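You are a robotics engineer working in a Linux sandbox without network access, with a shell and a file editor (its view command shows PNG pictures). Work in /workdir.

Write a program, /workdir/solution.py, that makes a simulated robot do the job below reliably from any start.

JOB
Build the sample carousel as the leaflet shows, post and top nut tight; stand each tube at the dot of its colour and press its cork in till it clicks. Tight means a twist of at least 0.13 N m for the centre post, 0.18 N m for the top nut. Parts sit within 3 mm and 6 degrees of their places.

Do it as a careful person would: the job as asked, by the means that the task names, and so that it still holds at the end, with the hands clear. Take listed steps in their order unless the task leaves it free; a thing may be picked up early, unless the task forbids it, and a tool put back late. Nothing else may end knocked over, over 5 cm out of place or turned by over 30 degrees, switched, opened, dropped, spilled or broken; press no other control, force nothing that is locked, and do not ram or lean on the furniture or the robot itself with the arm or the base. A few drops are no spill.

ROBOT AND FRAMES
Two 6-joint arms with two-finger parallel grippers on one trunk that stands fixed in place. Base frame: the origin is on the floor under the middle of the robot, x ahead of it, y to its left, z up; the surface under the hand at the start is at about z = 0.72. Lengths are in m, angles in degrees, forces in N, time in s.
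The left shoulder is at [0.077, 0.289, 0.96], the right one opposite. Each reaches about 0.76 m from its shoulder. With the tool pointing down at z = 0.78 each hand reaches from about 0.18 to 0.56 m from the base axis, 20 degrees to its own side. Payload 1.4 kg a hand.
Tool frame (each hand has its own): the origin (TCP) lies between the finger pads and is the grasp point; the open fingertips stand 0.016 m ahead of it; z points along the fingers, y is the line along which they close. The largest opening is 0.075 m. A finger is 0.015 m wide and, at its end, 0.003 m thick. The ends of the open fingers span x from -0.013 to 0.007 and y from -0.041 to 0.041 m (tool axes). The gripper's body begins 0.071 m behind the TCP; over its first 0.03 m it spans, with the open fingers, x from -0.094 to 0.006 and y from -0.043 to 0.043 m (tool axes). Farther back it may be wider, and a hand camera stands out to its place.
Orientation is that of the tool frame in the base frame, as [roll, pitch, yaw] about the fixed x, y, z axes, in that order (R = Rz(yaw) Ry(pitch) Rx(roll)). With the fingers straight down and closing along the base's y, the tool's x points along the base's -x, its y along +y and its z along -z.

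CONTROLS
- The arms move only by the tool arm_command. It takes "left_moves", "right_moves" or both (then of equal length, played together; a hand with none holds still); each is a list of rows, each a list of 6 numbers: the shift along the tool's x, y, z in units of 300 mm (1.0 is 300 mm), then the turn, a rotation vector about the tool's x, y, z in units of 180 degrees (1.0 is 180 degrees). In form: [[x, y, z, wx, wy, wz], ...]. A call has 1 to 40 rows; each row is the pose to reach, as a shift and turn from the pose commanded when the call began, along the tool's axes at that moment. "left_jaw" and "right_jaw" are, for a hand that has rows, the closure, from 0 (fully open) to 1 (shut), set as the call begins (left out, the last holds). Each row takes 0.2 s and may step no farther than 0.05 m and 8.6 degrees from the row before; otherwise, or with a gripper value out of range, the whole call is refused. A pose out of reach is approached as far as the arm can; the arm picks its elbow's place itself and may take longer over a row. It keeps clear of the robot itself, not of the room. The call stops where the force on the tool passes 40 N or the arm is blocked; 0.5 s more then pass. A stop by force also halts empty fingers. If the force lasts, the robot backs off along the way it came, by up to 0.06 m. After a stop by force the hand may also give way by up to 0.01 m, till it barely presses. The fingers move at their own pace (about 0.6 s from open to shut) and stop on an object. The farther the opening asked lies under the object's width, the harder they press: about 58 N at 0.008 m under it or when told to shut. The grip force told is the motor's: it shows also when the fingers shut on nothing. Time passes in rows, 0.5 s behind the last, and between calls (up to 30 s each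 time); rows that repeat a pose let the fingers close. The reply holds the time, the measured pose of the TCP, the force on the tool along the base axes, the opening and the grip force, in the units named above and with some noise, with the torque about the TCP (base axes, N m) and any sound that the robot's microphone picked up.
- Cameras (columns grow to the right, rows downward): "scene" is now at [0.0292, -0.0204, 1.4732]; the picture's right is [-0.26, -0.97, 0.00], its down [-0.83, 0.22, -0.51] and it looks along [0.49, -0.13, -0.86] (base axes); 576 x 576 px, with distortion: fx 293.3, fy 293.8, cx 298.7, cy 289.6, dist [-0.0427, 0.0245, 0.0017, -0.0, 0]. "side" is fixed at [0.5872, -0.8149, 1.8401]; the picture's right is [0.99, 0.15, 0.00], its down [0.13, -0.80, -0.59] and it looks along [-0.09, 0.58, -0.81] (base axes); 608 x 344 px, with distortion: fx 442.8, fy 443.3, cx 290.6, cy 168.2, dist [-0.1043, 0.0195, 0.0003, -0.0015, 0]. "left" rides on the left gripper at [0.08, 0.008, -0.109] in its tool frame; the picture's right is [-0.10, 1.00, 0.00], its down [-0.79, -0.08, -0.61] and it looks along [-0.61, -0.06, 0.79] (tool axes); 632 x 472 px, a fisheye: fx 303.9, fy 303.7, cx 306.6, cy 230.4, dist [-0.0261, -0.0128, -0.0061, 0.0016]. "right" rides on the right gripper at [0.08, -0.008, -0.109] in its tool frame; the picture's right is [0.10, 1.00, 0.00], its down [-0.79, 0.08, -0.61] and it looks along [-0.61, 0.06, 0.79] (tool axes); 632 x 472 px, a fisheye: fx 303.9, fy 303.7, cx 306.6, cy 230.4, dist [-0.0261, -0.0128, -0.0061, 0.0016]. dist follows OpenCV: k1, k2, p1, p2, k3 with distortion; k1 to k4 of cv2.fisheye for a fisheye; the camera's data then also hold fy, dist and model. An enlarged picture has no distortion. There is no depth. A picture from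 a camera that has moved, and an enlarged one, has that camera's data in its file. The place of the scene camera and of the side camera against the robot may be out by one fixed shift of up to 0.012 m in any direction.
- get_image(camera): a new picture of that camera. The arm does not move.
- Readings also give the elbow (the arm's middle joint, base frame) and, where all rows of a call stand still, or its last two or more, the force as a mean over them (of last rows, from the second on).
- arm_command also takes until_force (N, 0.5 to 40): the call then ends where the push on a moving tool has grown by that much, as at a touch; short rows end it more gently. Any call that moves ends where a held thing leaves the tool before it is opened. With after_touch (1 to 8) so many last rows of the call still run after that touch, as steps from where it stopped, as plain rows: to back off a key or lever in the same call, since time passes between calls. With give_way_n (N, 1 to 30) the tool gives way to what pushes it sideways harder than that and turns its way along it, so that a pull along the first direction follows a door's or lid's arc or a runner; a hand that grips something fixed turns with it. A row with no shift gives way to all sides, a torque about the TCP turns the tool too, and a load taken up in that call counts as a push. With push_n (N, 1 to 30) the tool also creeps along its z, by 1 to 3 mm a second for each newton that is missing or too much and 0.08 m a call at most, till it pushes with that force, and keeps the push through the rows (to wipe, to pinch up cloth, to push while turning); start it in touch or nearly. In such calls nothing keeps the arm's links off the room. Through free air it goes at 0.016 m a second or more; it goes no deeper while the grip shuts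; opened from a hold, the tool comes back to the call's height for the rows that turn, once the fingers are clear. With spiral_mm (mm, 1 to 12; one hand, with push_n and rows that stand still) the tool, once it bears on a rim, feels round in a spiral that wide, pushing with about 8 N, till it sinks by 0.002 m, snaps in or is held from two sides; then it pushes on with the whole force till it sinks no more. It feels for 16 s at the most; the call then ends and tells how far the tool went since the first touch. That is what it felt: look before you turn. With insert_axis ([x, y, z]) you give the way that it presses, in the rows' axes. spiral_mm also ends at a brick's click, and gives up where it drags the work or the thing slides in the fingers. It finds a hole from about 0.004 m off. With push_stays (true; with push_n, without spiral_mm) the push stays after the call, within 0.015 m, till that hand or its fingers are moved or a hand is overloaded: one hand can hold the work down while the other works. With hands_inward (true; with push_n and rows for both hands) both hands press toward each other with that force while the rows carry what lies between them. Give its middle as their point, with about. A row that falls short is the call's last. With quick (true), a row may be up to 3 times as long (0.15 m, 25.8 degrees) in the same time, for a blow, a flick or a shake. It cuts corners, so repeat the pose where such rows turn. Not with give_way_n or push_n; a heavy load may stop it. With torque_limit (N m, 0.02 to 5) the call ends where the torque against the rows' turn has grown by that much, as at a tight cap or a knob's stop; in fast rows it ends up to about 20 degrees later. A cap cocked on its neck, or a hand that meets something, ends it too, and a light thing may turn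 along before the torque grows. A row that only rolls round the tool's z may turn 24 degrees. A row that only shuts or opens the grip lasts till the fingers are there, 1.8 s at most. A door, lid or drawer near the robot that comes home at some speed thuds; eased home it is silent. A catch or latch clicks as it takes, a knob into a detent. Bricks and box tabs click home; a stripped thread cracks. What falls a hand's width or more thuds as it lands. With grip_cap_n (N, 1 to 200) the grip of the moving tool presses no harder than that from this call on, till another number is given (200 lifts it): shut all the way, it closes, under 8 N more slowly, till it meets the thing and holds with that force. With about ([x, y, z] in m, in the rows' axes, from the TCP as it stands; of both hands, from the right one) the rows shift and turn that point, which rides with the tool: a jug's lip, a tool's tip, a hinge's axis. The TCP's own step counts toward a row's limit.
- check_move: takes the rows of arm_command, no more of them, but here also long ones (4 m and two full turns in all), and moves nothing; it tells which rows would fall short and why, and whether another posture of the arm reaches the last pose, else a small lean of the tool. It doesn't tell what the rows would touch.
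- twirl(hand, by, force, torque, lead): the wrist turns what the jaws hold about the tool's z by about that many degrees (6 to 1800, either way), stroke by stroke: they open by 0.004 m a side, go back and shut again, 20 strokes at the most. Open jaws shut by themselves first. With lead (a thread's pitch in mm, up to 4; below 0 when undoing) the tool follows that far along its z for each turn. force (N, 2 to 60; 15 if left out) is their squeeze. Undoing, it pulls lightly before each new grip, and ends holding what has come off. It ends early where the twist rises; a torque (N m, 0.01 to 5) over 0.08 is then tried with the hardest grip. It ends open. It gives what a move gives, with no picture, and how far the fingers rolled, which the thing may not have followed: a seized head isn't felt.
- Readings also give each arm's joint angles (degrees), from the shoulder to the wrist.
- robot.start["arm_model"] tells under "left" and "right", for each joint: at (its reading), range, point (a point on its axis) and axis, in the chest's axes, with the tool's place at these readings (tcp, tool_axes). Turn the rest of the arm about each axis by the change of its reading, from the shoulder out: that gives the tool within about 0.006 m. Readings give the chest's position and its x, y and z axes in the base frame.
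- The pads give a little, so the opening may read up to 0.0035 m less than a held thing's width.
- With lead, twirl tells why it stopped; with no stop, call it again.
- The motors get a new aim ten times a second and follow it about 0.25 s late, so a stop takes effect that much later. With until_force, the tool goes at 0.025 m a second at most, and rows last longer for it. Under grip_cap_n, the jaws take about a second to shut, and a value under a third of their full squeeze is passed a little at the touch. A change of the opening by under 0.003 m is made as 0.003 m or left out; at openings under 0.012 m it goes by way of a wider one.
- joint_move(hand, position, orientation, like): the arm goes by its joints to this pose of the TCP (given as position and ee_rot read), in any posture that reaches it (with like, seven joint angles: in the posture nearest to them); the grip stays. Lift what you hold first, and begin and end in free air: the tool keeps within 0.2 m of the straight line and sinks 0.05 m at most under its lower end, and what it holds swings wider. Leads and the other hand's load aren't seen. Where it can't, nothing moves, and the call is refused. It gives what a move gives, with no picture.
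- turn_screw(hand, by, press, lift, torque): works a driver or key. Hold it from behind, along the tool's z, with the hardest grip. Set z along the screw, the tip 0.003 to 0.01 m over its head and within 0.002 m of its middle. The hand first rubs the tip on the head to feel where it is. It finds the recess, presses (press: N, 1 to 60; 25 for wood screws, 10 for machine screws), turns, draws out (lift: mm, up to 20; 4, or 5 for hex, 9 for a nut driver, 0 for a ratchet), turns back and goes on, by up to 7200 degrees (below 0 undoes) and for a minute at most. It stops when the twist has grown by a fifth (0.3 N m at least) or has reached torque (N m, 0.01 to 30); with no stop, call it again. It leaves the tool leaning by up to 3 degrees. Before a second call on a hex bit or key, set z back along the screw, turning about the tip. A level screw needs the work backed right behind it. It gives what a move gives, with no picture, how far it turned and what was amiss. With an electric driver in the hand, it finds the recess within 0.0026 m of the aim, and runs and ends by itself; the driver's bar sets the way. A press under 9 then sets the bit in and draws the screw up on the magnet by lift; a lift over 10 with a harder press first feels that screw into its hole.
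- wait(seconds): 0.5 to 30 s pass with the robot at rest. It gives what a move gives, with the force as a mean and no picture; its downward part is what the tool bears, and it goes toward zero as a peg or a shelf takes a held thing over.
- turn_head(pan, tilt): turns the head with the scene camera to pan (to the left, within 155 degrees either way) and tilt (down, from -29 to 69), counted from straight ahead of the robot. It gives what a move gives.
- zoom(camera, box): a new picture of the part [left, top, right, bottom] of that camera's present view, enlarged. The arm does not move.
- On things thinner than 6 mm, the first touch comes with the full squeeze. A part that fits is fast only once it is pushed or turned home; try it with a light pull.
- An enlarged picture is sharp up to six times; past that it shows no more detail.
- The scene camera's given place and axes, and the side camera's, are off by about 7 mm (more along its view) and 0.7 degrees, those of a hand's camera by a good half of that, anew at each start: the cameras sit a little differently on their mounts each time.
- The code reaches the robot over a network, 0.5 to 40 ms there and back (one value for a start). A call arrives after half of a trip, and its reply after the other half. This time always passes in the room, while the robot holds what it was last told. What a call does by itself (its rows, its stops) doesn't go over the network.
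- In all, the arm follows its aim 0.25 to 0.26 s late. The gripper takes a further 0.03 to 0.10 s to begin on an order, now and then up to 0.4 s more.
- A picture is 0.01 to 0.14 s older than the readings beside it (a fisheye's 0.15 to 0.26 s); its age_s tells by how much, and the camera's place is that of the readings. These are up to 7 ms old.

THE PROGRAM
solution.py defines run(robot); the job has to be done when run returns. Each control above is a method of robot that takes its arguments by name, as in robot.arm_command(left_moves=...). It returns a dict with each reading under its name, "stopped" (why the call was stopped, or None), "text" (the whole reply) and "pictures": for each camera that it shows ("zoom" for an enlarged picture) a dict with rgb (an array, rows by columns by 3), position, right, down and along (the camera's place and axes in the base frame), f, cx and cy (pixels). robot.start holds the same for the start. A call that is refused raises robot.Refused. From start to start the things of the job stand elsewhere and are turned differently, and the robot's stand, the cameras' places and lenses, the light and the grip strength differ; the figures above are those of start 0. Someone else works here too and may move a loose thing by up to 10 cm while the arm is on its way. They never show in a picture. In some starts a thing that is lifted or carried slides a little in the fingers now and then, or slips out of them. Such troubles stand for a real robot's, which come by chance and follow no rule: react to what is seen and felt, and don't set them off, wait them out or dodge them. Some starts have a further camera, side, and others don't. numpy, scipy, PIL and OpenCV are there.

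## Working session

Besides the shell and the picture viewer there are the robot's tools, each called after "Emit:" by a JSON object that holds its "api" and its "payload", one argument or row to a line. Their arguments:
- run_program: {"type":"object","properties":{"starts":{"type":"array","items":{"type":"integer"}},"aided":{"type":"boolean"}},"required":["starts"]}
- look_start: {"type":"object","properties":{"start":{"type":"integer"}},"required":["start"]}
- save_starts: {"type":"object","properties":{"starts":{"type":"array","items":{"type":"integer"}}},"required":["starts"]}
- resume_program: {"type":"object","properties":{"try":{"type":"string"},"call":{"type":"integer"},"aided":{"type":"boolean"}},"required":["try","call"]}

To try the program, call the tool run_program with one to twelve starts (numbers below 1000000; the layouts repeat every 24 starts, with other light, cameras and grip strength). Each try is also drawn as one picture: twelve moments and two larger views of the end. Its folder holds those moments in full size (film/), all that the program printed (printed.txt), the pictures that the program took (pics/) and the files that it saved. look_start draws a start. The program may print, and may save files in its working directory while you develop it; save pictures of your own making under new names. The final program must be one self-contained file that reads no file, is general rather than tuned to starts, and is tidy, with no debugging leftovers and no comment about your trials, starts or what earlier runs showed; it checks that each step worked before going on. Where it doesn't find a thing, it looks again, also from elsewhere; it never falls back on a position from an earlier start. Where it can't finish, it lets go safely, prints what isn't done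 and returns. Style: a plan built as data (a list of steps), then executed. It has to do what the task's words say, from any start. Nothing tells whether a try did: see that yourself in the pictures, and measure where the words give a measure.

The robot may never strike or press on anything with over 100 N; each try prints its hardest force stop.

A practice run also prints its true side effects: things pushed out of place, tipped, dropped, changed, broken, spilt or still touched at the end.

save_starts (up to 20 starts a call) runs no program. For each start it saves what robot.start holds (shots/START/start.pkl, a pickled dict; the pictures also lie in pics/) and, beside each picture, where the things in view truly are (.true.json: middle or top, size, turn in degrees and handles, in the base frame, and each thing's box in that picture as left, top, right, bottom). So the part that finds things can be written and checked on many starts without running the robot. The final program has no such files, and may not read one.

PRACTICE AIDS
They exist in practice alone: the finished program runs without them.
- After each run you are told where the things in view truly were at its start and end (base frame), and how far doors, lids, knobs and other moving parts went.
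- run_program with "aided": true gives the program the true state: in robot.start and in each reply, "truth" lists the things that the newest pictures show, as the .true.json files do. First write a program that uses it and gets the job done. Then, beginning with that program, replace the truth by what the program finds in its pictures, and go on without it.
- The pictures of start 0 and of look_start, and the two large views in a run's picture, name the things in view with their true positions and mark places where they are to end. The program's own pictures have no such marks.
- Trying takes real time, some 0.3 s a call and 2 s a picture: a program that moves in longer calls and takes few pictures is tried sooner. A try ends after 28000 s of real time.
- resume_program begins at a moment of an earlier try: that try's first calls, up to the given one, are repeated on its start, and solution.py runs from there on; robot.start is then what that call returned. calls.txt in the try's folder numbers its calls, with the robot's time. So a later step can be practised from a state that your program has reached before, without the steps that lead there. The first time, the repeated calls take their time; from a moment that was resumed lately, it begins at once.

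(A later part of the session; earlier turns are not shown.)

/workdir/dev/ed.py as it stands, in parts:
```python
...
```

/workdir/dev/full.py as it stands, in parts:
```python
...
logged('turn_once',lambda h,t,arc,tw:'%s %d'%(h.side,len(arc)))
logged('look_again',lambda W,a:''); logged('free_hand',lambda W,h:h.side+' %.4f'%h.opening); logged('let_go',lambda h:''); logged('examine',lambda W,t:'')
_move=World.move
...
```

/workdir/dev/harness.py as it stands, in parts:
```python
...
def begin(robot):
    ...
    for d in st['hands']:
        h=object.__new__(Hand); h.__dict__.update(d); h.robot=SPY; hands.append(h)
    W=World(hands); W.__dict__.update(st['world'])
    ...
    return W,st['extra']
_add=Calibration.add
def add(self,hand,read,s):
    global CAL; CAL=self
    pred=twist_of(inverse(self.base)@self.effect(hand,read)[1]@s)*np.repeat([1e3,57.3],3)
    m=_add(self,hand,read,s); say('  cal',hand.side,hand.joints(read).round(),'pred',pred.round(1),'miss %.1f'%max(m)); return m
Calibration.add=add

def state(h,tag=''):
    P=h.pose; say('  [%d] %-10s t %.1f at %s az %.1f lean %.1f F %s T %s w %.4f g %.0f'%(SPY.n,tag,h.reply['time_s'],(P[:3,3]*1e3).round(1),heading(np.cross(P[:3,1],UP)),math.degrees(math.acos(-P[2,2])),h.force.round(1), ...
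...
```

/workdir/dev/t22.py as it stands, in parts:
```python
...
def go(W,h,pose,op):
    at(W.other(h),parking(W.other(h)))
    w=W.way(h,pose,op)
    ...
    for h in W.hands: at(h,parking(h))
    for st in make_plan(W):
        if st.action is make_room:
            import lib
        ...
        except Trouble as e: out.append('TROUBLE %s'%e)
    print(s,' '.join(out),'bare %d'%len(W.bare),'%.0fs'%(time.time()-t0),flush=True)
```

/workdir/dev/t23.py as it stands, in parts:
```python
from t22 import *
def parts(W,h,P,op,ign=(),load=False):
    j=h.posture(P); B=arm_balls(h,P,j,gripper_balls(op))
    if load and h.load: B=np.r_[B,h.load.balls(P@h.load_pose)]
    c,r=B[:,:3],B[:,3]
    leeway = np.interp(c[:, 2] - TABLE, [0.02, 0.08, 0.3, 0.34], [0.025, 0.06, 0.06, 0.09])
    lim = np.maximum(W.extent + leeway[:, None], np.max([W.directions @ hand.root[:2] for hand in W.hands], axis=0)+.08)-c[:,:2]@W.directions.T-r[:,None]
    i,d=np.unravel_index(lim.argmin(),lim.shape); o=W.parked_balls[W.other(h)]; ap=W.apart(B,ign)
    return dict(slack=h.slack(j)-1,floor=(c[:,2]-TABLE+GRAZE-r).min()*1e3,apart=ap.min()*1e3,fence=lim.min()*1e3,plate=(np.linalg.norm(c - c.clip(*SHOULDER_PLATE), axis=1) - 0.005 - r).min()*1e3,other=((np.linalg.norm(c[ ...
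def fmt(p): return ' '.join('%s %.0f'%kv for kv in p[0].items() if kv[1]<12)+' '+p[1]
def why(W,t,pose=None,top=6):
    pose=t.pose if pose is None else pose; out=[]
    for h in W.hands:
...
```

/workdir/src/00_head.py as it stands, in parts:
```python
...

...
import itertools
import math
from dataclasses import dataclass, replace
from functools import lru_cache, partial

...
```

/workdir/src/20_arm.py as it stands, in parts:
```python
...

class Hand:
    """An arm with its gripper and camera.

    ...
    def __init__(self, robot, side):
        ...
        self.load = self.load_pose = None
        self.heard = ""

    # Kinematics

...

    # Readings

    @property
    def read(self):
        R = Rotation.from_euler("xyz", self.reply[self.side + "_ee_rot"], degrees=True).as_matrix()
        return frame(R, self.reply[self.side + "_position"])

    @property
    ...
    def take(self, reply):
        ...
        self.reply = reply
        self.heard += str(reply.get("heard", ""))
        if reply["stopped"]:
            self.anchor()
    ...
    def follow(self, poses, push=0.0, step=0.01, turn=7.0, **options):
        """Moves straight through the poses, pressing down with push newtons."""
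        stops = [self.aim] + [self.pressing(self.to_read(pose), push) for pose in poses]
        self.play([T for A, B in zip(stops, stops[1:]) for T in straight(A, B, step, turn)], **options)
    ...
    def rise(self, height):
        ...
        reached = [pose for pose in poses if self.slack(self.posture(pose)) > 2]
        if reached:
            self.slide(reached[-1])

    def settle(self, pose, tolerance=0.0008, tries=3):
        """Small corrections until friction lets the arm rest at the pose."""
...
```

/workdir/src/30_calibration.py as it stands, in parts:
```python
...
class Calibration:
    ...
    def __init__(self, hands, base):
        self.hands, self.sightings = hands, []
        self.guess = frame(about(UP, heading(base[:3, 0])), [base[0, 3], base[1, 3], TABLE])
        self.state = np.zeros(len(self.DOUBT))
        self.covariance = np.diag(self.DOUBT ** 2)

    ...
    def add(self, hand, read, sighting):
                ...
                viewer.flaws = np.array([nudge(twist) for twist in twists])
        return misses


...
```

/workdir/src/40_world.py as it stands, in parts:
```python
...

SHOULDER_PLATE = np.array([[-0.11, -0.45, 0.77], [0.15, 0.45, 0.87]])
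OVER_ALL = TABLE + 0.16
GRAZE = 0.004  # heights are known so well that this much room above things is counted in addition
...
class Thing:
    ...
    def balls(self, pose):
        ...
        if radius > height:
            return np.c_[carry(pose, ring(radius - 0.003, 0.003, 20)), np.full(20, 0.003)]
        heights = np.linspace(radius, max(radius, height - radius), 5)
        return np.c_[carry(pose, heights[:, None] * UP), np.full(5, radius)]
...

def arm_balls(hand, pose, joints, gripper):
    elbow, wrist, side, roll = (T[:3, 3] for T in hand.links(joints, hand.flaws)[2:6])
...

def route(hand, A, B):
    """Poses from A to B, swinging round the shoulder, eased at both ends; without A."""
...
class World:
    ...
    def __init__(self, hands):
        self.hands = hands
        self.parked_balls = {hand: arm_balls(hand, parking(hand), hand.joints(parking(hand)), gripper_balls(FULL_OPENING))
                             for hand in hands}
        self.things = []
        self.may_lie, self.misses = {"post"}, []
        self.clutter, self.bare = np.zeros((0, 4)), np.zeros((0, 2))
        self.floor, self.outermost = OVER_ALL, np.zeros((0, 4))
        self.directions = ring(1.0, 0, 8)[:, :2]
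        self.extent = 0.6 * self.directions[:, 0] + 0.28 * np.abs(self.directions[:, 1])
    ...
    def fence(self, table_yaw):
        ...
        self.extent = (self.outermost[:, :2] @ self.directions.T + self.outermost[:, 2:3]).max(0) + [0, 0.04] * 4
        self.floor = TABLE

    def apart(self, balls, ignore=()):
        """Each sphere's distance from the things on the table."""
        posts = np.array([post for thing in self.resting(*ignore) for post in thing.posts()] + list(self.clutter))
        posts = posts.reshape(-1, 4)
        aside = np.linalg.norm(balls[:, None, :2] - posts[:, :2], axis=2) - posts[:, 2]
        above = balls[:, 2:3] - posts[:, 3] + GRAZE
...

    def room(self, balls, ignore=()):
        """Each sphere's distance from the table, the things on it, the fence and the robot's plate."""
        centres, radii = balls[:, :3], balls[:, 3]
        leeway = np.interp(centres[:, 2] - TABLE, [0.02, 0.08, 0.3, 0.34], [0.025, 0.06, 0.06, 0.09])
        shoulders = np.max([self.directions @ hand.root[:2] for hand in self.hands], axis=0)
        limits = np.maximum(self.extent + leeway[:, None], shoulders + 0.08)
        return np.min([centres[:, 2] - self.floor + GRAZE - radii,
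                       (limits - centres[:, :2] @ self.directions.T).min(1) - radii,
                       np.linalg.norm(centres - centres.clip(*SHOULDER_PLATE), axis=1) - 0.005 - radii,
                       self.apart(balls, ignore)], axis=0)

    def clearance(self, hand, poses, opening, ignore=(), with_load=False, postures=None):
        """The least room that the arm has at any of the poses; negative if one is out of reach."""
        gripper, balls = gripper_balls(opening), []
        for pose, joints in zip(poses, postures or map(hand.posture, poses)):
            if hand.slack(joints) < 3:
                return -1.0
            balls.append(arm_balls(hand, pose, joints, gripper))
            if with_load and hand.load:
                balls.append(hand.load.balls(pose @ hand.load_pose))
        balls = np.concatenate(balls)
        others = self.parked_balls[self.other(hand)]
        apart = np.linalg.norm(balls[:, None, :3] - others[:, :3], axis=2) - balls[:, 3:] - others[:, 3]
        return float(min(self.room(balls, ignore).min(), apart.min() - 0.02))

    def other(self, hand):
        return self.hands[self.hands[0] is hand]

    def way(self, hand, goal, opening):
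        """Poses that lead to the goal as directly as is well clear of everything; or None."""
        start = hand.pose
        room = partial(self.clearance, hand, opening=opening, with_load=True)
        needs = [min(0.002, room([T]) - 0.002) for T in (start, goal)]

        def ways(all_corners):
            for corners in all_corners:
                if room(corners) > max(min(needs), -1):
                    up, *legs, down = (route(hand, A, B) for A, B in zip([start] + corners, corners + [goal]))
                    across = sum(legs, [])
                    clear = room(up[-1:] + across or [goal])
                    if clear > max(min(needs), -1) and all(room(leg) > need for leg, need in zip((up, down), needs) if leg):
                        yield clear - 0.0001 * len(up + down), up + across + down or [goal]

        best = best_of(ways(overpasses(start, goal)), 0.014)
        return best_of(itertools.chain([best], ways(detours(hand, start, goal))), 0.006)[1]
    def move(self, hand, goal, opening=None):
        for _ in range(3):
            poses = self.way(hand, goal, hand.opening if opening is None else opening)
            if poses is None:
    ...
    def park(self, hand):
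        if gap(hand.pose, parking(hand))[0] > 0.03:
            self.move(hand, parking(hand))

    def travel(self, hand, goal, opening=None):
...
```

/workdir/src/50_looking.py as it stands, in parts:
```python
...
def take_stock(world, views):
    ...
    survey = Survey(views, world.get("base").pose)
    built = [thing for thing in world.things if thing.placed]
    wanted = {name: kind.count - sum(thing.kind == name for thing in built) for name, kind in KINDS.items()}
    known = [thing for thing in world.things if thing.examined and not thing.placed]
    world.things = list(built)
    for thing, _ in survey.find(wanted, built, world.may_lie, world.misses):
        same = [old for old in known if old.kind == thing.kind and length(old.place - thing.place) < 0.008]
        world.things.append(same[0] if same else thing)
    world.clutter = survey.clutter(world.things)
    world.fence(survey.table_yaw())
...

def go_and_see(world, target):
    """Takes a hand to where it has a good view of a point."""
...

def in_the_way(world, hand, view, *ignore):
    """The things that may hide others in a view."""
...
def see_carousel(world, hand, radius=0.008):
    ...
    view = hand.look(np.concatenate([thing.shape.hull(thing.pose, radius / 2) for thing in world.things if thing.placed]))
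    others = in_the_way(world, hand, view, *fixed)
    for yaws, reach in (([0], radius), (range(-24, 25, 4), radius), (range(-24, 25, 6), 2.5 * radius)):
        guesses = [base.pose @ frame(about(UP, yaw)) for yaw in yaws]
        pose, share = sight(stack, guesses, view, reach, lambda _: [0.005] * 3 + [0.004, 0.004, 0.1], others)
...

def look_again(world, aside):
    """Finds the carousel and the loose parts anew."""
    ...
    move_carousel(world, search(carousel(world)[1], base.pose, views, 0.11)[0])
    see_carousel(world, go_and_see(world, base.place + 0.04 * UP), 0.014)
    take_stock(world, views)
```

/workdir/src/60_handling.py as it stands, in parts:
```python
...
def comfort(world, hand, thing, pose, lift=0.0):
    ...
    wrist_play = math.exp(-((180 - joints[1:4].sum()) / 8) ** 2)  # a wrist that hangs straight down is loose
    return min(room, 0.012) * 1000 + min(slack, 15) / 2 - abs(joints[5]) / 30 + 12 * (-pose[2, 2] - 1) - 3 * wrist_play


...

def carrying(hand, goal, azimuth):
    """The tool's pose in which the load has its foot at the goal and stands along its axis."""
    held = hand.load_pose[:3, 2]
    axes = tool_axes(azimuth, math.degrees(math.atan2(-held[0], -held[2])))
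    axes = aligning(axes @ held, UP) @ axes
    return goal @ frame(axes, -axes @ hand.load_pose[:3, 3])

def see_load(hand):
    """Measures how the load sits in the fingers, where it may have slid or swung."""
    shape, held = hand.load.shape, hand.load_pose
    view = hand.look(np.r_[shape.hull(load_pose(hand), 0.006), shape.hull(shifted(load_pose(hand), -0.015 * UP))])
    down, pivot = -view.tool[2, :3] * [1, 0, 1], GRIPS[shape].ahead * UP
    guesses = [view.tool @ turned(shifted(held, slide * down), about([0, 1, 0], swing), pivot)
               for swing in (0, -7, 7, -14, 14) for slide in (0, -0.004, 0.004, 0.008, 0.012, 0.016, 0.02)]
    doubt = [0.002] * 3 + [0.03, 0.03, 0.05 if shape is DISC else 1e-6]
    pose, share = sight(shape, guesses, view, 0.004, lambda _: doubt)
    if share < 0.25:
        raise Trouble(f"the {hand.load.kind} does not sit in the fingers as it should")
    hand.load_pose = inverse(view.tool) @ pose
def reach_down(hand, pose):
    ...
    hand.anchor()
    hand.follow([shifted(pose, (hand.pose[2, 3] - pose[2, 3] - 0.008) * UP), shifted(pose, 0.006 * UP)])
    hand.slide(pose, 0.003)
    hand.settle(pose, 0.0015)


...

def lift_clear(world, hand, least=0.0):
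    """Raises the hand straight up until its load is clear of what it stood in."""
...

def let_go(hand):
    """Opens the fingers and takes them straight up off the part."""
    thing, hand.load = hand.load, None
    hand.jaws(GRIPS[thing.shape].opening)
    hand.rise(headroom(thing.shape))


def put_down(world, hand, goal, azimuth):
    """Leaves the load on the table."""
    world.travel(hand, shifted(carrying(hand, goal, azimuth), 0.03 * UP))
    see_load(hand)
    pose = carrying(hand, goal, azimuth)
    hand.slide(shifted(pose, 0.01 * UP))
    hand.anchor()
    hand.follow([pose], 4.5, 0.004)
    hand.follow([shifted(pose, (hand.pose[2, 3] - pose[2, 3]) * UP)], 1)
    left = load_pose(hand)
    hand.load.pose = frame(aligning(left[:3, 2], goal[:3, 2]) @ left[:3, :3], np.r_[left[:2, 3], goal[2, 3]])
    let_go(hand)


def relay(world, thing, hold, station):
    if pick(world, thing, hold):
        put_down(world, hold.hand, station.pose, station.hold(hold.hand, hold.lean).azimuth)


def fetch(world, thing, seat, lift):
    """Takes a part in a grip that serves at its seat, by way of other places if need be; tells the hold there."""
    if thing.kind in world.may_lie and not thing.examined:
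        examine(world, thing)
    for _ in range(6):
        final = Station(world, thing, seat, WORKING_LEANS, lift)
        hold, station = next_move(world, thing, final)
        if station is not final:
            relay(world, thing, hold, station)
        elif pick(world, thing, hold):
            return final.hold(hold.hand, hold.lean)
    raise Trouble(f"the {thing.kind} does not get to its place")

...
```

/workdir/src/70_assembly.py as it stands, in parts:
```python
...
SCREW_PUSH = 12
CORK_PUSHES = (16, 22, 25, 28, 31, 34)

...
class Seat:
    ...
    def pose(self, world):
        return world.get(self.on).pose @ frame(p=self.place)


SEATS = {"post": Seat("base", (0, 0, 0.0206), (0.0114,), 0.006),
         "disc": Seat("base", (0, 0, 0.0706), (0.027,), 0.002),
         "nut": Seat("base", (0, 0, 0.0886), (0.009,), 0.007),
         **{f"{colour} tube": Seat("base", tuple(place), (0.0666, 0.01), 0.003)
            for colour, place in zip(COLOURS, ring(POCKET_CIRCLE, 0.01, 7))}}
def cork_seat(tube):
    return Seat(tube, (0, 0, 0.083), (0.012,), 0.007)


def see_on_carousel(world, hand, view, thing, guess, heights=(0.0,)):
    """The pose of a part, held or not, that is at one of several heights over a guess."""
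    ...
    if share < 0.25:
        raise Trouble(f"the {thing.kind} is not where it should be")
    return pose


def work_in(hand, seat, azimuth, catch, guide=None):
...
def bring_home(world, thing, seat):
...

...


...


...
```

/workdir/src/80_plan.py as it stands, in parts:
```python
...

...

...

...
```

```bash
cd /workdir
cat > dev/p1.py <<'E'
from ed import *
sub('src/00_head.py','import math\n','import math\nfrom contextlib import suppress\n')
# ---- arm
sub('src/20_arm.py','''class Hand:
''','''class Unseen(Trouble):
    """A picture does not show a thing where it was expected."""


class Hand:
''')
sub('src/20_arm.py','''        self.heard = ""

    # Kinematics''','''        self.heard, self.goal, self.snags = "", self.read, []

    # Kinematics''')
sub('src/20_arm.py','''    # Readings
''','''    def snagged(self, pose):
        """From 0 up, how much a pose is like the goals on the way to which something went wrong."""
        return sum(math.exp(-(length((pose - snag)[:2, 3]) / 0.05) ** 2 - np.square(pose - snag)[:3, :3].sum() / 0.09)
                   for snag in self.snags)

    # Readings
''')
sub('src/20_arm.py','''    @property
    def force(self):
        return np.array(self.reply.get(self.side + "_mean force", self.reply[self.side + "_force"]))

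''','''    @property
    def holds(self):
        return self.load is not None and self.opening > GRIPS[self.load.shape].width / 2

''')
sub('src/20_arm.py','''        stops = [self.aim] + [''','''        self.goal = poses[-1]
        stops = [self.aim] + [''')
between('src/20_arm.py','        if reached:\n','    def settle','''        for _ in range(3 if reached else 0):
            self.slide(reached[-1])
            if self.pose[2, 3] > reached[-1][2, 3] - 0.008:
                break

''')
# ---- shapes
open('/workdir/src/25_shapes.py','a').write('''

def right_way_round(shape, pose, middle, view, doubt, others):
    """Of a lying part's two directions, the one of which the view shows more edges."""
    other_way = fit(shape, turned(pose, about(UP, 180), carry(pose, middle * UP)), [view], doubt, others)[0]
    return max(pose, other_way, key=lambda either: search(shape, either, [view], 0.0008, others)[1])
''')
# ---- calibration
sub('src/30_calibration.py','''        self.hands, self.sightings = hands, []
''','''        self.hands, self.sightings = hands, []
        for hand in hands:
            hand.flaws = np.eye(4)
''')
sub('src/30_calibration.py','''        return misses
''','''        if max(misses) > 20:
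            raise Trouble("the base has moved between two looks")
''')
# ---- world
sub('src/40_world.py','''SHOULDER_PLATE = np.array([[-0.11, -0.45, 0.77], [0.15, 0.45, 0.87]])
''','''SHOULDER_PLATE = np.array([[-0.11, -0.425, 0.815], [0.145, 0.425, 0.85]])
BOARDS_BEHIND, BOARDS_TOP = 0.135, 0.995  # the leaflet and a second board lean away behind the base
''')
sub('src/40_world.py','''            return np.c_[carry(pose, ring(radius - 0.003, 0.003, 20)), np.full(20, 0.003)]
''','''            return np.c_[carry(pose, np.r_[ring(radius - 0.003, 0.003, 20), [0.003 * UP]]), np.full(21, 0.003)]
''')
between('src/40_world.py','def arm_balls','def route','''def arm_balls(links, pose, gripper):
    """Spheres that stand for forearm, wrist motors and gripper."""
    elbow, wrist, side, roll = (T[:3, 3] for T in links[2:6])
    centres = np.r_[np.linspace(elbow, wrist, 5)[2:], [side, roll, carry(links[4], 0.07 * UP)]]
    return np.r_[np.c_[centres, [0.042] * 5 + [0.038]], np.c_[carry(pose, gripper[:, :3]), gripper[:, 3]]]


def parking(hand):
    """The read pose in which a hand waits."""
    return frame(tool_axes(-15 * hand.sign, 0), [0.22, hand.sign * 0.26, 0.98])


''')
between('src/40_world.py','        self.parked_balls = ','        self.things = []','''        self.parked_balls = {hand: arm_balls(hand.links(hand.joints(parking(hand))), parking(hand),
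                                             gripper_balls(FULL_OPENING)) for hand in hands}
''')
sub('src/40_world.py','''        self.floor, self.outermost = OVER_ALL, np.zeros((0, 4))
''','''        self.floor, self.outermost, self.boards = OVER_ALL, np.zeros((0, 4)), None
''')
sub('src/40_world.py','''        self.floor = TABLE

''','''        self.floor = TABLE
        if self.boards is None:
            base = self.directions @ self.get("base").place[:2]
            behind = np.argmin(self.extent - base)
            self.boards = self.directions[behind], base[behind] + BOARDS_BEHIND

''')
between('src/40_world.py','    def room(self','    def other(self','''    def room(self, balls, ignore=()):
        """Each sphere's distance from the table, the things on it, the boards and the fence."""
        centres, radii = balls[:, :3], balls[:, 3]
        leeway = np.interp(centres[:, 2] - TABLE, [0.02, 0.08, 0.3, 0.34], [0.025, 0.06, 0.06, 0.09])
        shoulders = np.max([self.directions @ hand.root[:2] for hand in self.hands], axis=0)
        limits = np.maximum(self.extent + leeway[:, None], shoulders + 0.08)
        distances = [centres[:, 2] - self.floor + GRAZE, (limits - centres[:, :2] @ self.directions.T).min(1)]
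        if self.boards:
            behind, limit = self.boards
            distances.append(np.hypot((limit - centres[:, :2] @ behind).clip(0), (centres[:, 2] - BOARDS_TOP).clip(0)))
        return np.minimum(np.min(distances, axis=0) - radii, self.apart(balls, ignore))

    def own_room(self, hand, balls, links):
        """The spheres' room from the robot itself, beyond what it insists on. It reckons that by its readings."""
        centres, others = balls[:, :3], self.parked_balls[self.other(hand)]
        shoulder, elbow = links[1][:3, 3], links[2][:3, 3]
        upper_arm = np.r_[np.linspace(hand.root - 0.06 * UP, shoulder, 5), np.linspace(shoulder, elbow, 10)]
        distances = [np.linalg.norm(centres - centres.clip(*SHOULDER_PLATE), axis=1) - 0.018,
                     np.linalg.norm(centres[:, None] - upper_arm, axis=2).min(1) - 0.032,
                     (np.linalg.norm(centres[:, None] - others[:, :3], axis=2) - others[:, 3]).min(1) - 0.027]
        return np.min(distances - balls[:, 3])

    def clearance(self, hand, poses, opening, ignore=(), with_load=False, postures=None):
        """The least room that the arm has at any of the poses; negative if one is out of reach."""
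        gripper, all_balls, least = gripper_balls(opening), [], math.inf
        for pose, joints in zip(poses, postures or map(hand.posture, poses)):
            if hand.slack(joints) < 3:
                return -1.0
            balls, links = arm_balls(hand.links(joints, hand.flaws), pose, gripper), hand.links(joints)
            if with_load and hand.load:
                balls = np.r_[balls, hand.load.balls(pose @ hand.load_pose)]
            as_read = np.c_[carry(links[-1] @ inverse(pose), balls[:, :3]), balls[:, 3]]
            least = min(least, self.own_room(hand, as_read, links))
            all_balls.append(balls)
        return float(min(least, self.room(np.concatenate(all_balls), ignore).min()))

''')
between('src/40_world.py','        def ways(all_corners)','        best = best_of(ways','''        def ways(all_corners):
            for corners in all_corners:
                if room(corners) > 0:
                    up, *legs, down = (route(hand, A, B) for A, B in zip([start] + corners, corners + [goal]))
                    across = sum(legs, [])
                    clear = room(corners[:1] + across)
                    if clear > 0 and all(room(leg) > need for leg, need in zip((up, down), needs) if leg):
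                        yield clear - 0.0001 * len(up + down), up + across + down or [goal]

''')
sub('src/40_world.py','''        for _ in range(3):
            poses = self.way(''','''        hand.goal = goal
        for _ in range(3):
            poses = self.way(''')
sub('src/40_world.py','''        if gap(hand.pose, parking(hand))[0] > 0.03:
            self.move(hand, parking(hand))
''','''        if gap(hand.read, parking(hand))[0] > 0.02:
            self.move(hand, parking(hand) @ hand.distortion(parking(hand)))
''')
E
cd dev; python3 p1.py; grep -n "\.force\b" ../src/*.py
```

```text
../src/60_handling.py:168:    hand.jaws(0, grip_cap_n=grip.force)
```

```bash
cd /workdir; cat > dev/p2.py <<'E'
from ed import *
f='src/50_looking.py'
between(f,'def go_and_see','def in_the_way','''def get_to_know(world):
    take_stock(world, calibrate(world))


def vantages(world, target):
    """Takes a hand to one good view of a point after the other."""
    for turns in ((0, -20, 20), (45, 65), (-45, -65)):
        for hand in sorted(world.hands, key=lambda hand: length(hand.root - target)):
            for lean, turn, distance in itertools.product((15, 0, 30, 45, -15), turns, (0.28, 0.34, 0.4)):
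                pose = viewpoint(hand, target, tool_axes(hand.bearing(target) + turn, lean), distance, 18)
                if hand.slack(hand.posture(pose)) > 6 and hand.snagged(pose) < 0.3:
                    if world.clearance(hand, [pose], FULL_OPENING) > 0.01 and world.way(hand, pose, FULL_OPENING):
                        world.travel(hand, pose, FULL_OPENING)
                        yield hand
                        break


def first_sight(hands, look):
    """What look tells for the first of the hands that sees what it looks for."""
    trouble = Unseen("no hand gets a free view")
    for hand in hands:
        try:
            return look(hand)
        except Unseen as unseen:
            trouble = unseen
    raise trouble


def recognise(world, thing, guesses, hand):
    """Looks for a resting part near the guessed poses. Notes where it is, and tells its pose as this hand sees it."""
    shape, others = thing.shape, world.resting(thing)
    for radius in (0.012, 0.025):
        view = hand.look(np.concatenate([shape.hull(guess, radius) for guess in guesses]))
        pose, share = sight(shape, guesses, view, radius, partial(doubt_at_rest, shape), others)
        if share > 0.25:
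            if not thing.examined and abs(pose[2, 2]) < 0.5:
                pose = right_way_round(shape, pose, KINDS[thing.kind].middle, view, doubt_at_rest(shape, pose), others)
            like = max(guesses, key=lambda guess: guess[:3, 2] @ pose[:3, 2])
            thing.pose, thing.examined = shifted(pose, (like[2, 3] - pose[2, 3]) * UP), True
            return pose
    thing.examined = False
    world.misses.append((thing.kind, thing.place))
    raise Unseen(f"the {thing.kind} is not where it was")


def examine(world, thing):
    """A closer look at a part that may lie: the wide views do not tell its ends apart."""
    kind = KINDS[thing.kind]
    middle = carry(thing.pose, kind.middle * UP)
    look = partial(recognise, world, thing, [thing.pose] + resting_poses(kind, middle, 10))
    first_sight(itertools.islice(vantages(world, middle), 1), look)


''')
between(f,'    for yaws, reach in (([0]','def look_again','''    def fits():
        for yaws, reach in (([0], radius), (range(-24, 25, 4), radius), (range(-24, 25, 6), 2.5 * radius)):
            guesses = [base.pose @ frame(about(UP, yaw)) for yaw in yaws]
            yield sight(stack, guesses, view, reach, lambda _: [0.005] * 3 + [0.004, 0.004, 0.1], others)[::-1]

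    share, pose = best_of(fits(), 0.5)
    if share < 0.34:
        raise Unseen("the carousel is not where it was")
    move_carousel(world, pose)
    move_carousel(world, by_colour(base.pose, view, in_the_way(world, hand, view, base)))
    return view


''')
sub(f,'''    others = in_the_way(world, hand, view, *fixed)
''','''    others = in_the_way(world, hand, view, *fixed)

''')
sub(f,'''    see_carousel(world, go_and_see(world, base.place + 0.04 * UP), 0.014)
''','''    first_sight(vantages(world, base.place + 0.04 * UP), partial(see_carousel, world, radius=0.014))
''')

f='src/60_handling.py'
sub(f,'''    return min(room, 0.012) * 1000 + min(slack, 15) / 2 - abs(joints[5]) / 30 + 12 * (-pose[2, 2] - 1) - 3 * wrist_play
''','''    return (min(room, 0.012) * 1000 + min(slack, 15) / 2 - abs(joints[5]) / 30 + 12 * (-pose[2, 2] - 1)
            - 3 * wrist_play - 10 * hand.snagged(pose))
''')
sub(f,'''shifted(pose, 0.006 * UP)])
    hand.slide(pose, 0.003)''','''shifted(pose, 0.006 * UP)])
    if gap(hand.pose, hand.goal)[0] > 0.011:
        raise Trouble(f"something holds the {hand.side} hand back")
    hand.slide(pose, 0.003)''')
between(f,'def lift_clear','def put_down','''def let_go(hand):
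    """Opens the fingers and takes them straight up off the part."""
    thing, hand.load = hand.load, None
    hand.jaws(GRIPS[thing.shape].opening)
    hand.rise(headroom(thing.shape))


def lift_clear(world, hand, least=0.0):
    """Raises the hand straight up until its load is clear of what it stood in; else leaves the load there."""
    def room(height):
        return world.apart(hand.load.balls(shifted(load_pose(hand), height * UP))).min()

    start, thing = hand.pose, hand.load
    with suppress(Stopped):
        hand.rise(next((height for height in np.arange(least, 0.1, 0.01) if room(height - 0.012) > 0.003), 0.1))
    if room(0) < 0.001:
        if hand.holds:
            hand.slide(start, 0.005)
        let_go(hand)
        raise Trouble(f"the {thing.kind} does not come free")


def pick(world, thing, hold):
    """Takes a part and lifts it; False if a closer look shows that the hold does not serve."""
    hand, grip = hold.hand, GRIPS[thing.shape]
    world.travel(hand, shifted(grip.pose(thing.pose, hold.azimuth, hold.lean), headroom(thing.shape) * UP), grip.opening)
    seen = recognise(world, thing, [thing.pose], hand)
    if comfort(world, hand, thing, grip.pose(thing.pose, hold.azimuth, hold.lean)) == -math.inf:
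        return False
    reach_down(hand, grip.pose(seen, hold.azimuth, hold.lean))
    close_on(hand, thing)
    hand.load, hand.load_pose = thing, inverse(hand.pose) @ seen
    lift_clear(world, hand, 0.04)
    see_load(hand)
    return True


''')
sub(f,'''    if share < 0.25:
        raise Trouble(f"the {hand.load.kind} does not sit''','''    if share < 0.25 or not hand.holds:
        raise Trouble(f"the {hand.load.kind} does not sit''')

f='src/70_assembly.py'
sub(f,'CORK_PUSHES = (16, 22, 25, 28, 31, 34)','CORK_PUSHES = (16, 20, 23, 26, 29, 32)')
sub(f,'''        return world.get(self.on).pose @ frame(p=self.place)
''','''        return world.get(self.on).pose @ frame(p=self.place)

    def has(self, world, pose):
        offset = carry(inverse(self.pose(world)), pose[:3, 3])
        return offset[2] < self.rest and length(offset[:2]) < 0.005
''')
sub(f,'(0.027,), 0.002)','(0.027,), 0.003)')
sub(f,'(0.0666, 0.01), 0.003)','(0.0666, 0.01), 0.005)')
sub(f,'(0.012,), 0.007)','(0.012,), 0.006)')
between(f,'def see_on_carousel','def work_in','''def see_on_carousel(world, thing, guess, heights, hand):
    """The pose of a part, held or not, that is at one of several heights over a guess; that moves with the carousel."""
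    base = world.get("base")
    on_base = inverse(base.pose) @ guess
    view = see_carousel(world, hand)
    guess = load_pose(hand) if thing is hand.load else base.pose @ on_base
    others = world.resting(thing) if thing is hand.load else in_the_way(world, hand, view, thing)
    doubt = [0.001, 0.001, 0.002, 0.015, 0.015, 0.05 if thing.shape is DISC else 1e-6]
    pose, share = sight(thing.shape, [shifted(guess, z * UP) for z in heights], view, 0.003, lambda _: doubt, others)
    if share < 0.25:
        raise Unseen(f"the {thing.kind} is not where it should be")
    return pose


''')
E
echo
```

```text
(no output)
```

```bash
cd /workdir; python3 - <<'E'
s=open('dev/p2.py').read()
i=s.index("between(f,'def see_on_carousel'")
s=s[:i]
s=s.replace('''    trouble = Unseen("no hand gets a free view")''','''    trouble = Trouble("no hand gets a free view")''')
s=s.replace('''raise Unseen(f"the {thing.kind} is not where it was")''','raise Unseen(thing)').replace('raise Unseen("the carousel is not where it was")','raise Unseen(base)')
i=s.index("sub(f,'''    if share < 0.25:\n        raise Trouble(f\"the {hand.load.kind}"); j=s.index("f='src/70_assembly.py'")
s=s[:i]+s[j:]
s=s.replace('''        if hand.holds:
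            hand.slide(start, 0.005)
        let_go(hand)
''','''        if hand.holds:
            hand.slide(start, 0.005)
        thing.pose = load_pose(hand)
        let_go(hand)
''')
open('dev/p2.py','w').write(s)
E
cat >> dev/p2.py <<'E'
sub('src/20_arm.py','''    """A picture does not show a thing where it was expected."""
''','''    """A picture does not show a thing where it was expected."""

    def __init__(self, thing):
        super().__init__(f"the {thing.kind} is not seen where it should be")
        self.thing = thing
''')
f='src/60_handling.py'
sub(f,'''    shape, held = hand.load.shape, hand.load_pose
    view = hand.look(np.r_[shape.hull(load_pose(hand), 0.006), shape.hull(shifted(load_pose(hand), -0.015 * UP))])
''','''    shape, held = hand.load.shape, hand.load_pose
    view = hand.look(np.r_[shape.hull(load_pose(hand), 0.006), shape.hull(shifted(load_pose(hand), -0.015 * UP))])
    if not hand.holds:
        raise Trouble(f"the {hand.load.kind} has slipped out of the fingers")
''')
sub(f,'''        raise Trouble(f"the {hand.load.kind} does not sit in the fingers as it should")''','''        raise Unseen(hand.load)''')
sub(f,'''    see_load(hand)
    pose = carrying(hand, goal, azimuth)
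''','''    with suppress(Unseen):
        see_load(hand)
    pose = carrying(hand, goal, azimuth)
''')
sub(f,'''def carrying(hand, goal, azimuth):
    """The tool's pose in which the load has its foot at the goal and stands along its axis."""
    held = hand.load_pose[:3, 2]
    axes = tool_axes(azimuth, math.degrees(math.atan2(-held[0], -held[2])))
    axes = aligning(axes @ held, UP) @ axes
''','''def lean_on_load(hand):
    return math.degrees(math.atan2(-hand.load_pose[0, 2], -hand.load_pose[2, 2]))


def carrying(hand, goal, azimuth):
    """The tool's pose in which the load has its foot at the goal and stands along its axis."""
    axes = tool_axes(azimuth, lean_on_load(hand))
    axes = aligning(axes @ hand.load_pose[:3, 2], UP) @ axes
''')
sub(f,'''def relay(''','''def set_aside(world, hand):
    """Puts the load down wherever there is room, standing if that can be."""
    lift_clear(world, hand, 0.01)
    thing = hand.load
    poses = [pose for spot in free_spots(world, thing)[:10] for pose in resting_poses(KINDS[thing.kind], spot, 45)]
    options = [(best_hold(world, hand, thing, pose, lean_on_load(hand)), pose) for pose in poses]
    for hold, pose in sorted(options, key=lambda option: -option[0].mark - 20 * option[1][2, 2])[:5]:
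        if world.way(hand, shifted(carrying(hand, pose, hold.azimuth), 0.03 * UP), hand.opening):
            return put_down(world, hand, pose, hold.azimuth)
    raise Trouble(f"there is no room to put the {thing.kind} down")


def relay(''')

f='src/50_looking.py'
between(f,'    built = [thing for','    for thing, _ in survey.find','''    known = [thing for thing in world.things if thing.examined and not thing.placed]
    built = [thing for thing in world.things
             if thing.placed or thing in known and thing.upright and thing.place[2] > TABLE + 0.008]
    wanted = {name: kind.count - sum(thing.kind == name for thing in built) for name, kind in KINDS.items()}
    world.things = list(built)
''')

f='src/70_assembly.py'
sub(f,'''        raise Trouble(f"the {thing.kind} is not where it should be")
    return pose
''','''        raise Unseen(thing)
    return pose


def see_placed(world, thing, hand):
    view = see_carousel(world, hand)
    thing.pose = see_on_carousel(world, hand, view, thing, thing.pose, (0, -0.002, -0.004))
''')
sub(f,'''            tube.pose = see_on_carousel(world, hand, view, tube, tube.pose)
''','''            with suppress(Unseen):
                tube.pose = see_on_carousel(world, hand, view, tube, tube.pose)
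''')
between(f,'''            view = see_carousel(world, hand)
            pose = see_on''','''                thing.pose, hand.load_pose''','''            pose = load_pose(hand)
            with suppress(Unseen):
                pose = see_on_carousel(world, hand, see_carousel(world, hand), thing, pose, (0, -0.004, 0.004, -0.008, 0.008))
            if seat.has(world, pose):
''')
between(f,'def set_in_place','def longest_stroke','''def set_in_place(world, kind):
    """Stands a part in its seat, lets go, and looks whether it sits there."""
    thing, seat = world.get(kind), SEATS[kind]
    for _ in range(3):
        hands = vantages(world, carry(seat.pose(world), thing.shape.height / 2 * UP))
        if not seat.has(world, thing.pose):
            hand, azimuth = bring_home(world, thing, seat)
            thing.placed = True
            hand.follow([carrying(hand, frame(seat.pose(world)[:3, :3], thing.place), azimuth)], 0)
            let_go(hand)
            hands = itertools.chain([hand], hands)
        thing.placed = True
        try:
            first_sight(hands, partial(see_placed, world, thing))
        except Unseen as unseen:
            thing.placed = thing.examined = unseen.thing is not thing
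            raise
        thing.placed = seat.has(world, thing.pose)
        if thing.placed:
            return
    raise Trouble(f"the {kind} does not stay in its place")


def press_cork(world, tube):
    """Presses a cork into a tube, harder and harder until it clicks."""
    corks, seat = world.loose("cork"), cork_seat(tube)
    if any(thing.placed and thing.shape is CORK and seat.has(world, thing.pose) for thing in world.things):
        return
    if not corks:
        raise Trouble("no further cork is to be seen")
    cork = max(corks, key=lambda thing: length(thing.place - world.get("base").place))
    hand, azimuth = bring_home(world, cork, seat)
    pose = carrying(hand, seat.pose(world), azimuth)
    for push in CORK_PUSHES:
        if hand.holds and not hand.clicked:
            with suppress(Stopped):
                hand.follow([pose], push, 0.008)
                hand.pause()
    cork.pose, cork.placed = seat.pose(world), hand.clicked
    hand.follow([pose], 0)
    if not cork.placed:
        raise Trouble(f"the cork of the {tube} does not click")
    let_go(hand)


''')
sub(f,'''        thing.pose = see_on_carousel(world, hand, see_carousel(world, hand), thing, thing.pose, (0, -0.002))
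''','''        see_placed(world, thing, hand)
''')
sub('src/20_arm.py','''self.heard, self.goal, self.snags = "", self.read, []''','''self.clicked, self.goal, self.snags = False, self.read, []''')
sub('src/20_arm.py','''        self.heard += str(reply.get("heard", ""))
''','''        self.clicked |= any(sound in str(reply.get("heard")) for sound in ("snap", "click"))
''')
sub('src/60_handling.py','''    hand.load, hand.load_pose = thing, inverse(hand.pose) @ seen
''','''    hand.load, hand.load_pose, hand.clicked = thing, inverse(hand.pose) @ seen, False
''')
between('src/80_plan.py','ATTEMPTS = 5',None,'''PATIENCE = 8  # failures in a row


@dataclass(frozen=True)
class Step:
    """Steps of one stage may be done in any order."""

    stage: int
    text: str
    part: str
    action: callable


TUBES = [f"{colour} tube" for colour in COLOURS]
PLAN = [Step(0, "find the parts", "base", get_to_know),
        Step(1, "make room around the base", "cork", make_room),
        Step(2, "stand the post on the base's stud", "post", partial(set_in_place, kind="post")),
        Step(3, "tighten the post", "post", partial(tighten, kind="post", twist=0.24)),
        Step(4, "slide the disc onto the post", "disc", partial(set_in_place, kind="disc")),
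        Step(5, "set the top nut on the post", "nut", partial(set_in_place, kind="nut")),
        Step(6, "tighten the top nut", "nut", partial(tighten, kind="nut", twist=0.28)),
        *[Step(7, f"stand the {tube} at its dot", tube, partial(set_in_place, kind=tube)) for tube in TUBES],
        *[Step(8, f"press a cork into the {tube}", "cork", partial(press_cork, tube=tube)) for tube in TUBES]]


def next_step(world, steps, failures):
    """Of the earliest stage, the step whose part is nearest; one that keeps failing lets the others go first."""
    def distance(step):
        return min((length(thing.place - hand.root) for thing in world.loose(step.part) for hand in world.hands), default=0)

    return min(steps, key=lambda step: (step.stage, failures[step] // 2, distance(step)))


def withdraw(world, hand):
    """Parks a hand, empty and open: what it still holds stays in its seat or goes onto the table."""
    if hand.load is None and gap(hand.read, parking(hand))[0] < 0.02:
        return
    with suppress(Stopped):
        hand.pause()
    if hand.holds and not hand.load.placed:
        set_aside(world, hand)
    if hand.load and not hand.load.placed:
        world.things.remove(hand.load)
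    hand.load = None
    hand.jaws(max(hand.opening + 0.008, 0.036))
    hand.rise(max(0.0, OVER_ALL - hand.pose[2, 3]))
    world.park(hand)


def recover(world, step, attempt):
    """After a failed step: frees the hands and looks at the whole table again."""
    world.may_lie.add(step.part)
    for hand in world.hands:
        withdraw(world, hand)
    if world.things:
        look_again(world, (0.0, 0.05, -0.04)[attempt % 3])


def execute(world, plan, troubles):
    """Works off a plan, and tells the steps that are not done."""
    steps, failures = list(plan), dict.fromkeys(plan, 0)
    step, in_a_row = None, 0
    while steps and in_a_row < PATIENCE:
        try:
            if in_a_row:
                recover(world, step, sum(failures.values()))
            step = next_step(world, steps, failures)
            step.action(world)
        except troubles as trouble:
            print(f"trouble with '{step.text}': {trouble}")
            failures[step] += 1
            in_a_row += 1
            for hand in world.hands:
                hand.snags.append(hand.goal)
        else:
            print("done:", step.text)
            steps.remove(step)
            in_a_row = 0
    return steps


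def run(robot):
    world, troubles = World([Hand(robot, side) for side in ("left", "right")]), (Trouble, robot.Refused)
    undone = execute(world, PLAN, troubles)
    for hand in world.hands:
        try:
            withdraw(world, hand)
        except troubles as trouble:
            print(f"the {hand.side} hand stays where it is: {trouble}")
    for step in undone:
        print("not done:", step.text)
''')
E
cd dev; python3 p2.py; cd ..; python3 - <<'E'
import sys; sys.path.insert(0,'dev')
from ed import *
between('dev/harness.py','_add=Calibration.add',None,'''_add=Calibration.add
def add(self,hand,read,s):
    global CAL; CAL=self
    pred=twist_of(inverse(self.base)@self.effect(hand,read)[1]@s)*np.repeat([1e3,57.3],3)
    _add(self,hand,read,s); m=[length(twist_of(inverse(self.effect(h,r)[1]@x)@self.base)/self.NOISE) for h,r,x in self.sightings]; say('  cal',hand.side,hand.joints(read).round(),'pred',pred.round(1),'miss %.1f'%max(m))
Calibration.add=add
Hand.force=property(lambda self:np.array(self.reply.get(self.side + "_mean force", self.reply[self.side + "_force"])))
''')
sub('dev/full.py',"logged('free_hand',lambda W,h:h.side+' %.4f'%h.opening)","logged('withdraw',lambda W,h:h.side+' %.4f'%h.opening); logged('set_aside',lambda W,h:'')")
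between('dev/full.py','def run(robot)',None,'''def run(robot):
    W,todo=begin(robot)
    try:
        left=[s.text for s in PLAN] if todo is None else list(todo)
        def saving(s):
            def act(W):
                save(W,s.text[:5]+s.text[-12:],list(left))
                try: s.action(W)
                except Trouble: save(W,'trouble',list(left)); raise
                left.remove(s.text)
            return replace(s,action=act)
        plan=[saving(s) for s in PLAN if s.text in left]
        if todo is not None and 'trouble' in open('/workdir/dev/resume.txt').read(): recover(W,plan[0],1)
        undone=execute(W,plan,(Trouble,robot.Refused))
        for h in W.hands: withdraw(W,h)
        save(W,'end',[]); print('left:',len(undone))
    except Exception:
        traceback.print_exc(file=LOG); print('left:','crash',traceback.format_exc())
''')
sub('dev/harness.py',"h=object.__new__(Hand); h.__dict__.update(d);","h=object.__new__(Hand); h.__dict__.update(clicked=False,snags=[],goal=np.eye(4)); h.__dict__.update(d);")
sub('dev/t22.py','''    for st in make_plan(W):
''','''    steps=PLAN[1:]
    while steps:
        st=next_step(W,steps,dict.fromkeys(steps,0)); steps.remove(st)
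''')
sub('dev/t22.py','at(W.other(h),parking(W.other(h)))','o=W.other(h); at(o,parking(o)@o.distortion(parking(o)))')
between('dev/t23.py','def parts','def fmt','''def parts(W,h,P,op,ign=(),load=False):
    j=h.posture(P); B=arm_balls(h.links(j,h.flaws),P,gripper_balls(op))
    if load and h.load: B=np.r_[B,h.load.balls(P@h.load_pose)]
    c,r=B[:,:3],B[:,3]
    leeway = np.interp(c[:, 2] - TABLE, [0.02, 0.08, 0.3, 0.34], [0.025, 0.06, 0.06, 0.09])
    lim = np.maximum(W.extent + leeway[:, None], np.max([W.directions @ hand.root[:2] for hand in W.hands], axis=0)+.08)-c[:,:2]@W.directions.T-r[:,None]
    i,d=np.unravel_index(lim.argmin(),lim.shape); o=W.parked_balls[W.other(h)]; ap=W.apart(B,ign)
    bo=np.hypot((W.boards[1]-c[:,:2]@W.boards[0]).clip(0),(c[:,2]-BOARDS_TOP).clip(0))-r if W.boards else np.ones(1)
    L=h.links(j); cr=carry(L[-1]@inverse(P),c)
    return dict(slack=h.slack(j)-1,floor=(c[:,2]-TABLE+GRAZE-r).min()*1e3,apart=ap.min()*1e3,fence=lim.min()*1e3,boards=bo.min()*1e3,own=W.own_room(h,np.c_[cr,r],L)*1e3,plate=(np.linalg.norm(cr - cr.clip(*SHOULDER_PLATE), axis=1) - 0.018 - r).min()*1e3,other=((np.linalg.norm(cr[:,None]-o[:,:3],axis=2)-B[:,3:]-o[:,3]).min()-.027)*1e3),'dir %d z %.2f ball %d/%d/%d j %s'%(heading(W.directions[d]),c[i,2],i,ap.argmin(),bo.argmin(),j.round())
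''')
sub('dev/t22.py',"'bare %d'%len(W.bare)","'behind %d'%heading(W.boards[0])")
E
python3 build.py dev/harness.py dev/common.py dev/full.py; cd dev; (WHY=1 timeout 560 python3 t22.py $(seq 100 111) > /tmp/a.txt 2>&1 &  WHY=1 timeout 560 python3 t22.py $(seq 112 123) > /tmp/b.txt 2>&1; wait); cat /tmp/a.txt /tmp/b.txt | cut -c1-330
```

```text
100 pos r-110:8~l-44:10>r24:18 [r8 200] dis r0:14 nut r8:18 [r8 200] pur r56:10>r16:13 pin l32:13 yel l40:12 blu r40:4 gre r56:10>r16:15 red l60:13>l40:10 ora l72:10>r16:12 l24:14 r32:13 r16:14 r24:13 r40:12 r16:14 r16:14 behind -45 19s
101 pos r-44:9>l16:18 [l16 160] dis r24:14 nut l16:18 [l24 160] pin l16:15 yel l24:14 pur l32:13 blu l32:13 gre l40:12 red l56:13>r32:9 ora l68:11>l40:13 l16:14 l24:14 l32:13 l24:13 l16:15 l16:14 l16:13 behind -45 11s
102 pos r-44:9>r16:18 [r24 140] dis r16:17 nut r16:16 [r24 140] pur l40:9 yel l32:13 pin r24:14 ora l40:9 red l40:6 gre l24:14 blu l32:13 l24:14 l32:13 r16:14 r32:13 r32:13 l32:13 r24:14 behind 0 10s
103 pos r-44:9>r24:18 [l16 160] dis r16:18 nut r16:18 [l24 160] yel l24:14 pur l32:13 pin l8:15 ora l40:10 red l32:13 blu l24:14 gre l32:13 l16:15 l16:14 r24:14 r24:14 r32:13 l16:14 r24:14 behind 0 11s
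104 pos r-92:8~l-52:8>l8:15 [l8 200] dis r-8:16>r0:11 nut r8:17 [l8 200] pin l16:15 pur l24:14 yel l24:14 blu l24:14 gre l32:13 red l40:12 ora l60:11>r24:10 l16:14 l16:14 l16:15 l24:14 l32:12 l24:14 l24:14 behind -45 22s
at [ 0.232 -0.363  0.72 ]
   right -16 -100 floor 11 dir -45 z 0.79 ball 23/86/5 j [ -4.  30. 136.  27.  99. -33.]
   right -24 -100 floor 11 dir -45 z 0.78 ball 23/86/5 j [ -2.  37. 129.  34. 102. -29.]
   right -8 -80 floor 12 own 10 plate 10 dir -135 z 0.87 ball 28/86/15 j [ -3.  22. 148.  16.  96. -53.]
seat [ 0.442 -0.159  0.791]
   right 56 -100  dir -45 z 0.91 ball 23/41/23 j [ 14.  21. 145. -40.  73. -12.]
   left 56 160  dir -45 z 0.91 ball 26/41/26 j [ 47.  49.  92. -15.  75. -11.]
   right 60 -140  dir -45 z 0.91 ball 23/43/23 j [ 31.  24. 145. -43. 121.  20.]
   left 60 -170  dir -45 z 0.81 ball 37/44/37 j [ 54.  49.  96. -23. 107.  10.]
105 pos r-52:4>r0:16 [r8 200] dis FAIL nut r0:16 [r8 200] pur r40:11 yel r32:17 pin l32:17 blu r40:10 gre l40:14 red l60:11>r16:15 ora l60:11>r16:12 r16:14 r16:14 r16:14 r24:13 r32:12 r16:14 r16:14 behind -45 21s
106 pos r110:8~r60:7>r0:15 [l8 200] dis r8:16 nut r8:18 [r8 200] ora l24:13 pur l32:12 yel r16:15 pin l8:15 red l32:13 gre l32:13 blu l32:13 l8:14 l16:15 l24:14 r16:14 r32:13 l16:14 r16:14 behind 0 27s
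107 pos r-68:6~l-44:6>l16:18 [l8 200] dis r0:15 nut r8:18 [r8 200] yel l24:14 pur l32:13 pin l8:15 ora l24:12 gre l24:14 blu l24:14 red l32:13 l16:14 r8:12 r16:14 r16:14 l40:12 l8:13 r40:12 behind 0 27s
108 pos l-52:11~l-44:9>r8:18 [r8 200] dis r0:7 nut r8:17 [r8 200] pur l40:12 yel l24:14 pin l24:14 blu l40:12 gre l64:10>r16:15 ora l64:10>r24:11 red l64:10>r16:15 l16:14 l16:14 l24:14 l32:13 r40:12 r24:14 l16:14 behind -45 23s
109 room l0:10 pos r-44:9>l0:15 [l8 200] dis l16:18 nut l0:15 [l8 200] pin l16:15 yel l16:15 blu l24:14 gre l24:14 pur l24:14 ora l24:14 red l24:14 l16:15 l-24:12>l24:14 l8:14 l0:8 l32:11 l16:14 l16:13 behind 0 19s
110 pos r32:17 [r24 140] dis r16:17 nut r16:16 [r24 140] pur l40:9 yel l32:13 pin l24:14 red l40:6 ora l40:9 gre l24:14 blu l32:13 l24:14 l32:13 r24:14 r32:13 r32:13 l32:13 r24:14 behind 0 8s
111 pos r92:9~r60:8>l32:17 [r8 200] dis r0:15 nut r0:15 [r8 200] pur l68:10>r24:13 pin l32:14 ora l68:10>r16:12 blu r40:8 yel l40:13 gre r48:11>r16:15 red l68:9>r16:15 l24:14 r16:14 r16:14 r24:13 r40:12 r16:14 r16:14 behind -45 24s
112 pos r-52:9>r8:18 [r8 200] dis r8:14 nut r8:17 [r8 200] pin l32:13 yel l32:14 pur l40:12 blu l40:12 gre l40:12 red l72:10>r16:15 ora l72:10>r24:11 l16:14 l16:14 l24:14 l32:13 r40:12 r24:14 l16:14 behind -45 15s
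113 pos r-44:10>r16:18 [r24 140] dis r16:17 nut r16:16 [r24 140] yel l32:13 pin r24:14 pur l40:9 red l40:6 gre l24:14 ora l40:9 blu l32:13 l24:14 l32:13 r16:14 r32:13 r32:13 l32:13 r24:14 behind 0 10s
114 pos r-44:9>r16:18 [l16 160] dis r16:18 nut r16:18 [l24 160] pur l32:13 yel l24:14 pin l8:15 ora l32:13 red l32:13 gre l24:14 blu l24:14 l16:15 l16:14 r16:15 r24:14 r32:13 l24:14 r16:14 behind 0 11s
115 pos r24:18 [r24 140] dis r16:17 nut r16:16 [r24 140] yel r24:14 ora l40:9 pin l24:14 pur l40:4 red l40:6 gre l24:14 blu l32:13 l24:14 l32:13 r16:14 r32:13 r32:13 l32:13 r24:14 behind 0 9s
116 pos r110:11~l-52:8>l16:18 [l8 200] dis l40:8 nut l16:18 [l16 160] pin l16:15 blu l32:13 yel l32:13 gre l32:13 ora l40:10 red l40:12 pur l56:12>r24:11 l16:14 l16:14 l16:14 l24:14 l32:12 l24:13 l16:14 behind -45 25s
117 pos r-92:9~l-44:9>r8:17 [r8 200] dis r0:13 nut r16:16 [r8 200] yel l32:13 pur l68:10>r16:13 pin l32:13 blu r40:10 gre l60:13>l32:14 red l56:14>l40:12 ora l68:10>r16:12 l24:14 r16:14 r16:14 r24:13 r32:12 r16:14 r16:14 behind -45 20s
118 pos r16:16 [r8 200] dis r8:15 nut r8:18 [r8 200] pur r40:11 blu r40:11 pin l32:13 yel l40:12 red r56:9>r16:15 gre l64:11>r16:15 ora l72:9>r16:12 l24:14 r16:14 r24:13 r24:13 r32:12 r16:14 r16:14 behind -45 12s
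119 pos r84:10~l-52:6>l16:16 [r8 200] dis r8:14 nut r8:15 [r8 200] pin l24:14 yel l16:14 pur l32:13 blu l40:12 gre l40:12 red l72:10>r16:15 ora l72:10>r32:10 l16:14 l16:14 l24:14 l32:13 r40:12 r24:14 l16:15 behind -45 22s
120 pos l-44:9>r16:16 [r24 140] dis r16:15 nut r24:18 [r32 140] yel l32:13 pur l40:13 pin l24:14 ora l40:10 red l40:9 gre l24:14 blu l24:14 r16:14 l24:14 r16:15 r32:13 r32:13 l24:14 r24:14 behind 0 10s
121 pos r-52:8>r16:18 [r24 140] dis r16:17 nut r32:17 [r24 140] pin r24:14 pur l40:9 yel l32:13 ora l40:9 red l40:6 gre l24:14 blu l32:13 l24:14 l32:13 r16:14 r32:13 r32:13 l32:13 r24:14 behind 0 13s
122 pos r-52:10>r16:18 [r24 140] dis r16:17 nut r16:16 [r24 140] pur l40:9 yel l32:13 pin l24:14 ora l40:9 red l40:6 gre l24:14 blu l32:13 l24:14 l32:13 r16:14 r32:13 r32:13 l32:13 r24:14 behind 0 11s
123 pos r-52:5>r0:15 [r8 200] dis r8:16 nut r8:16 [r8 200] pin r24:14 yel l32:13 pur l68:10>r16:13 blu r32:13 gre r48:10>r16:15 red l68:10>r16:15 ora l68:10>r16:12 l24:14 r16:14 r16:14 r24:13 r40:12 l40:12 l32:13 behind -45 16s
```

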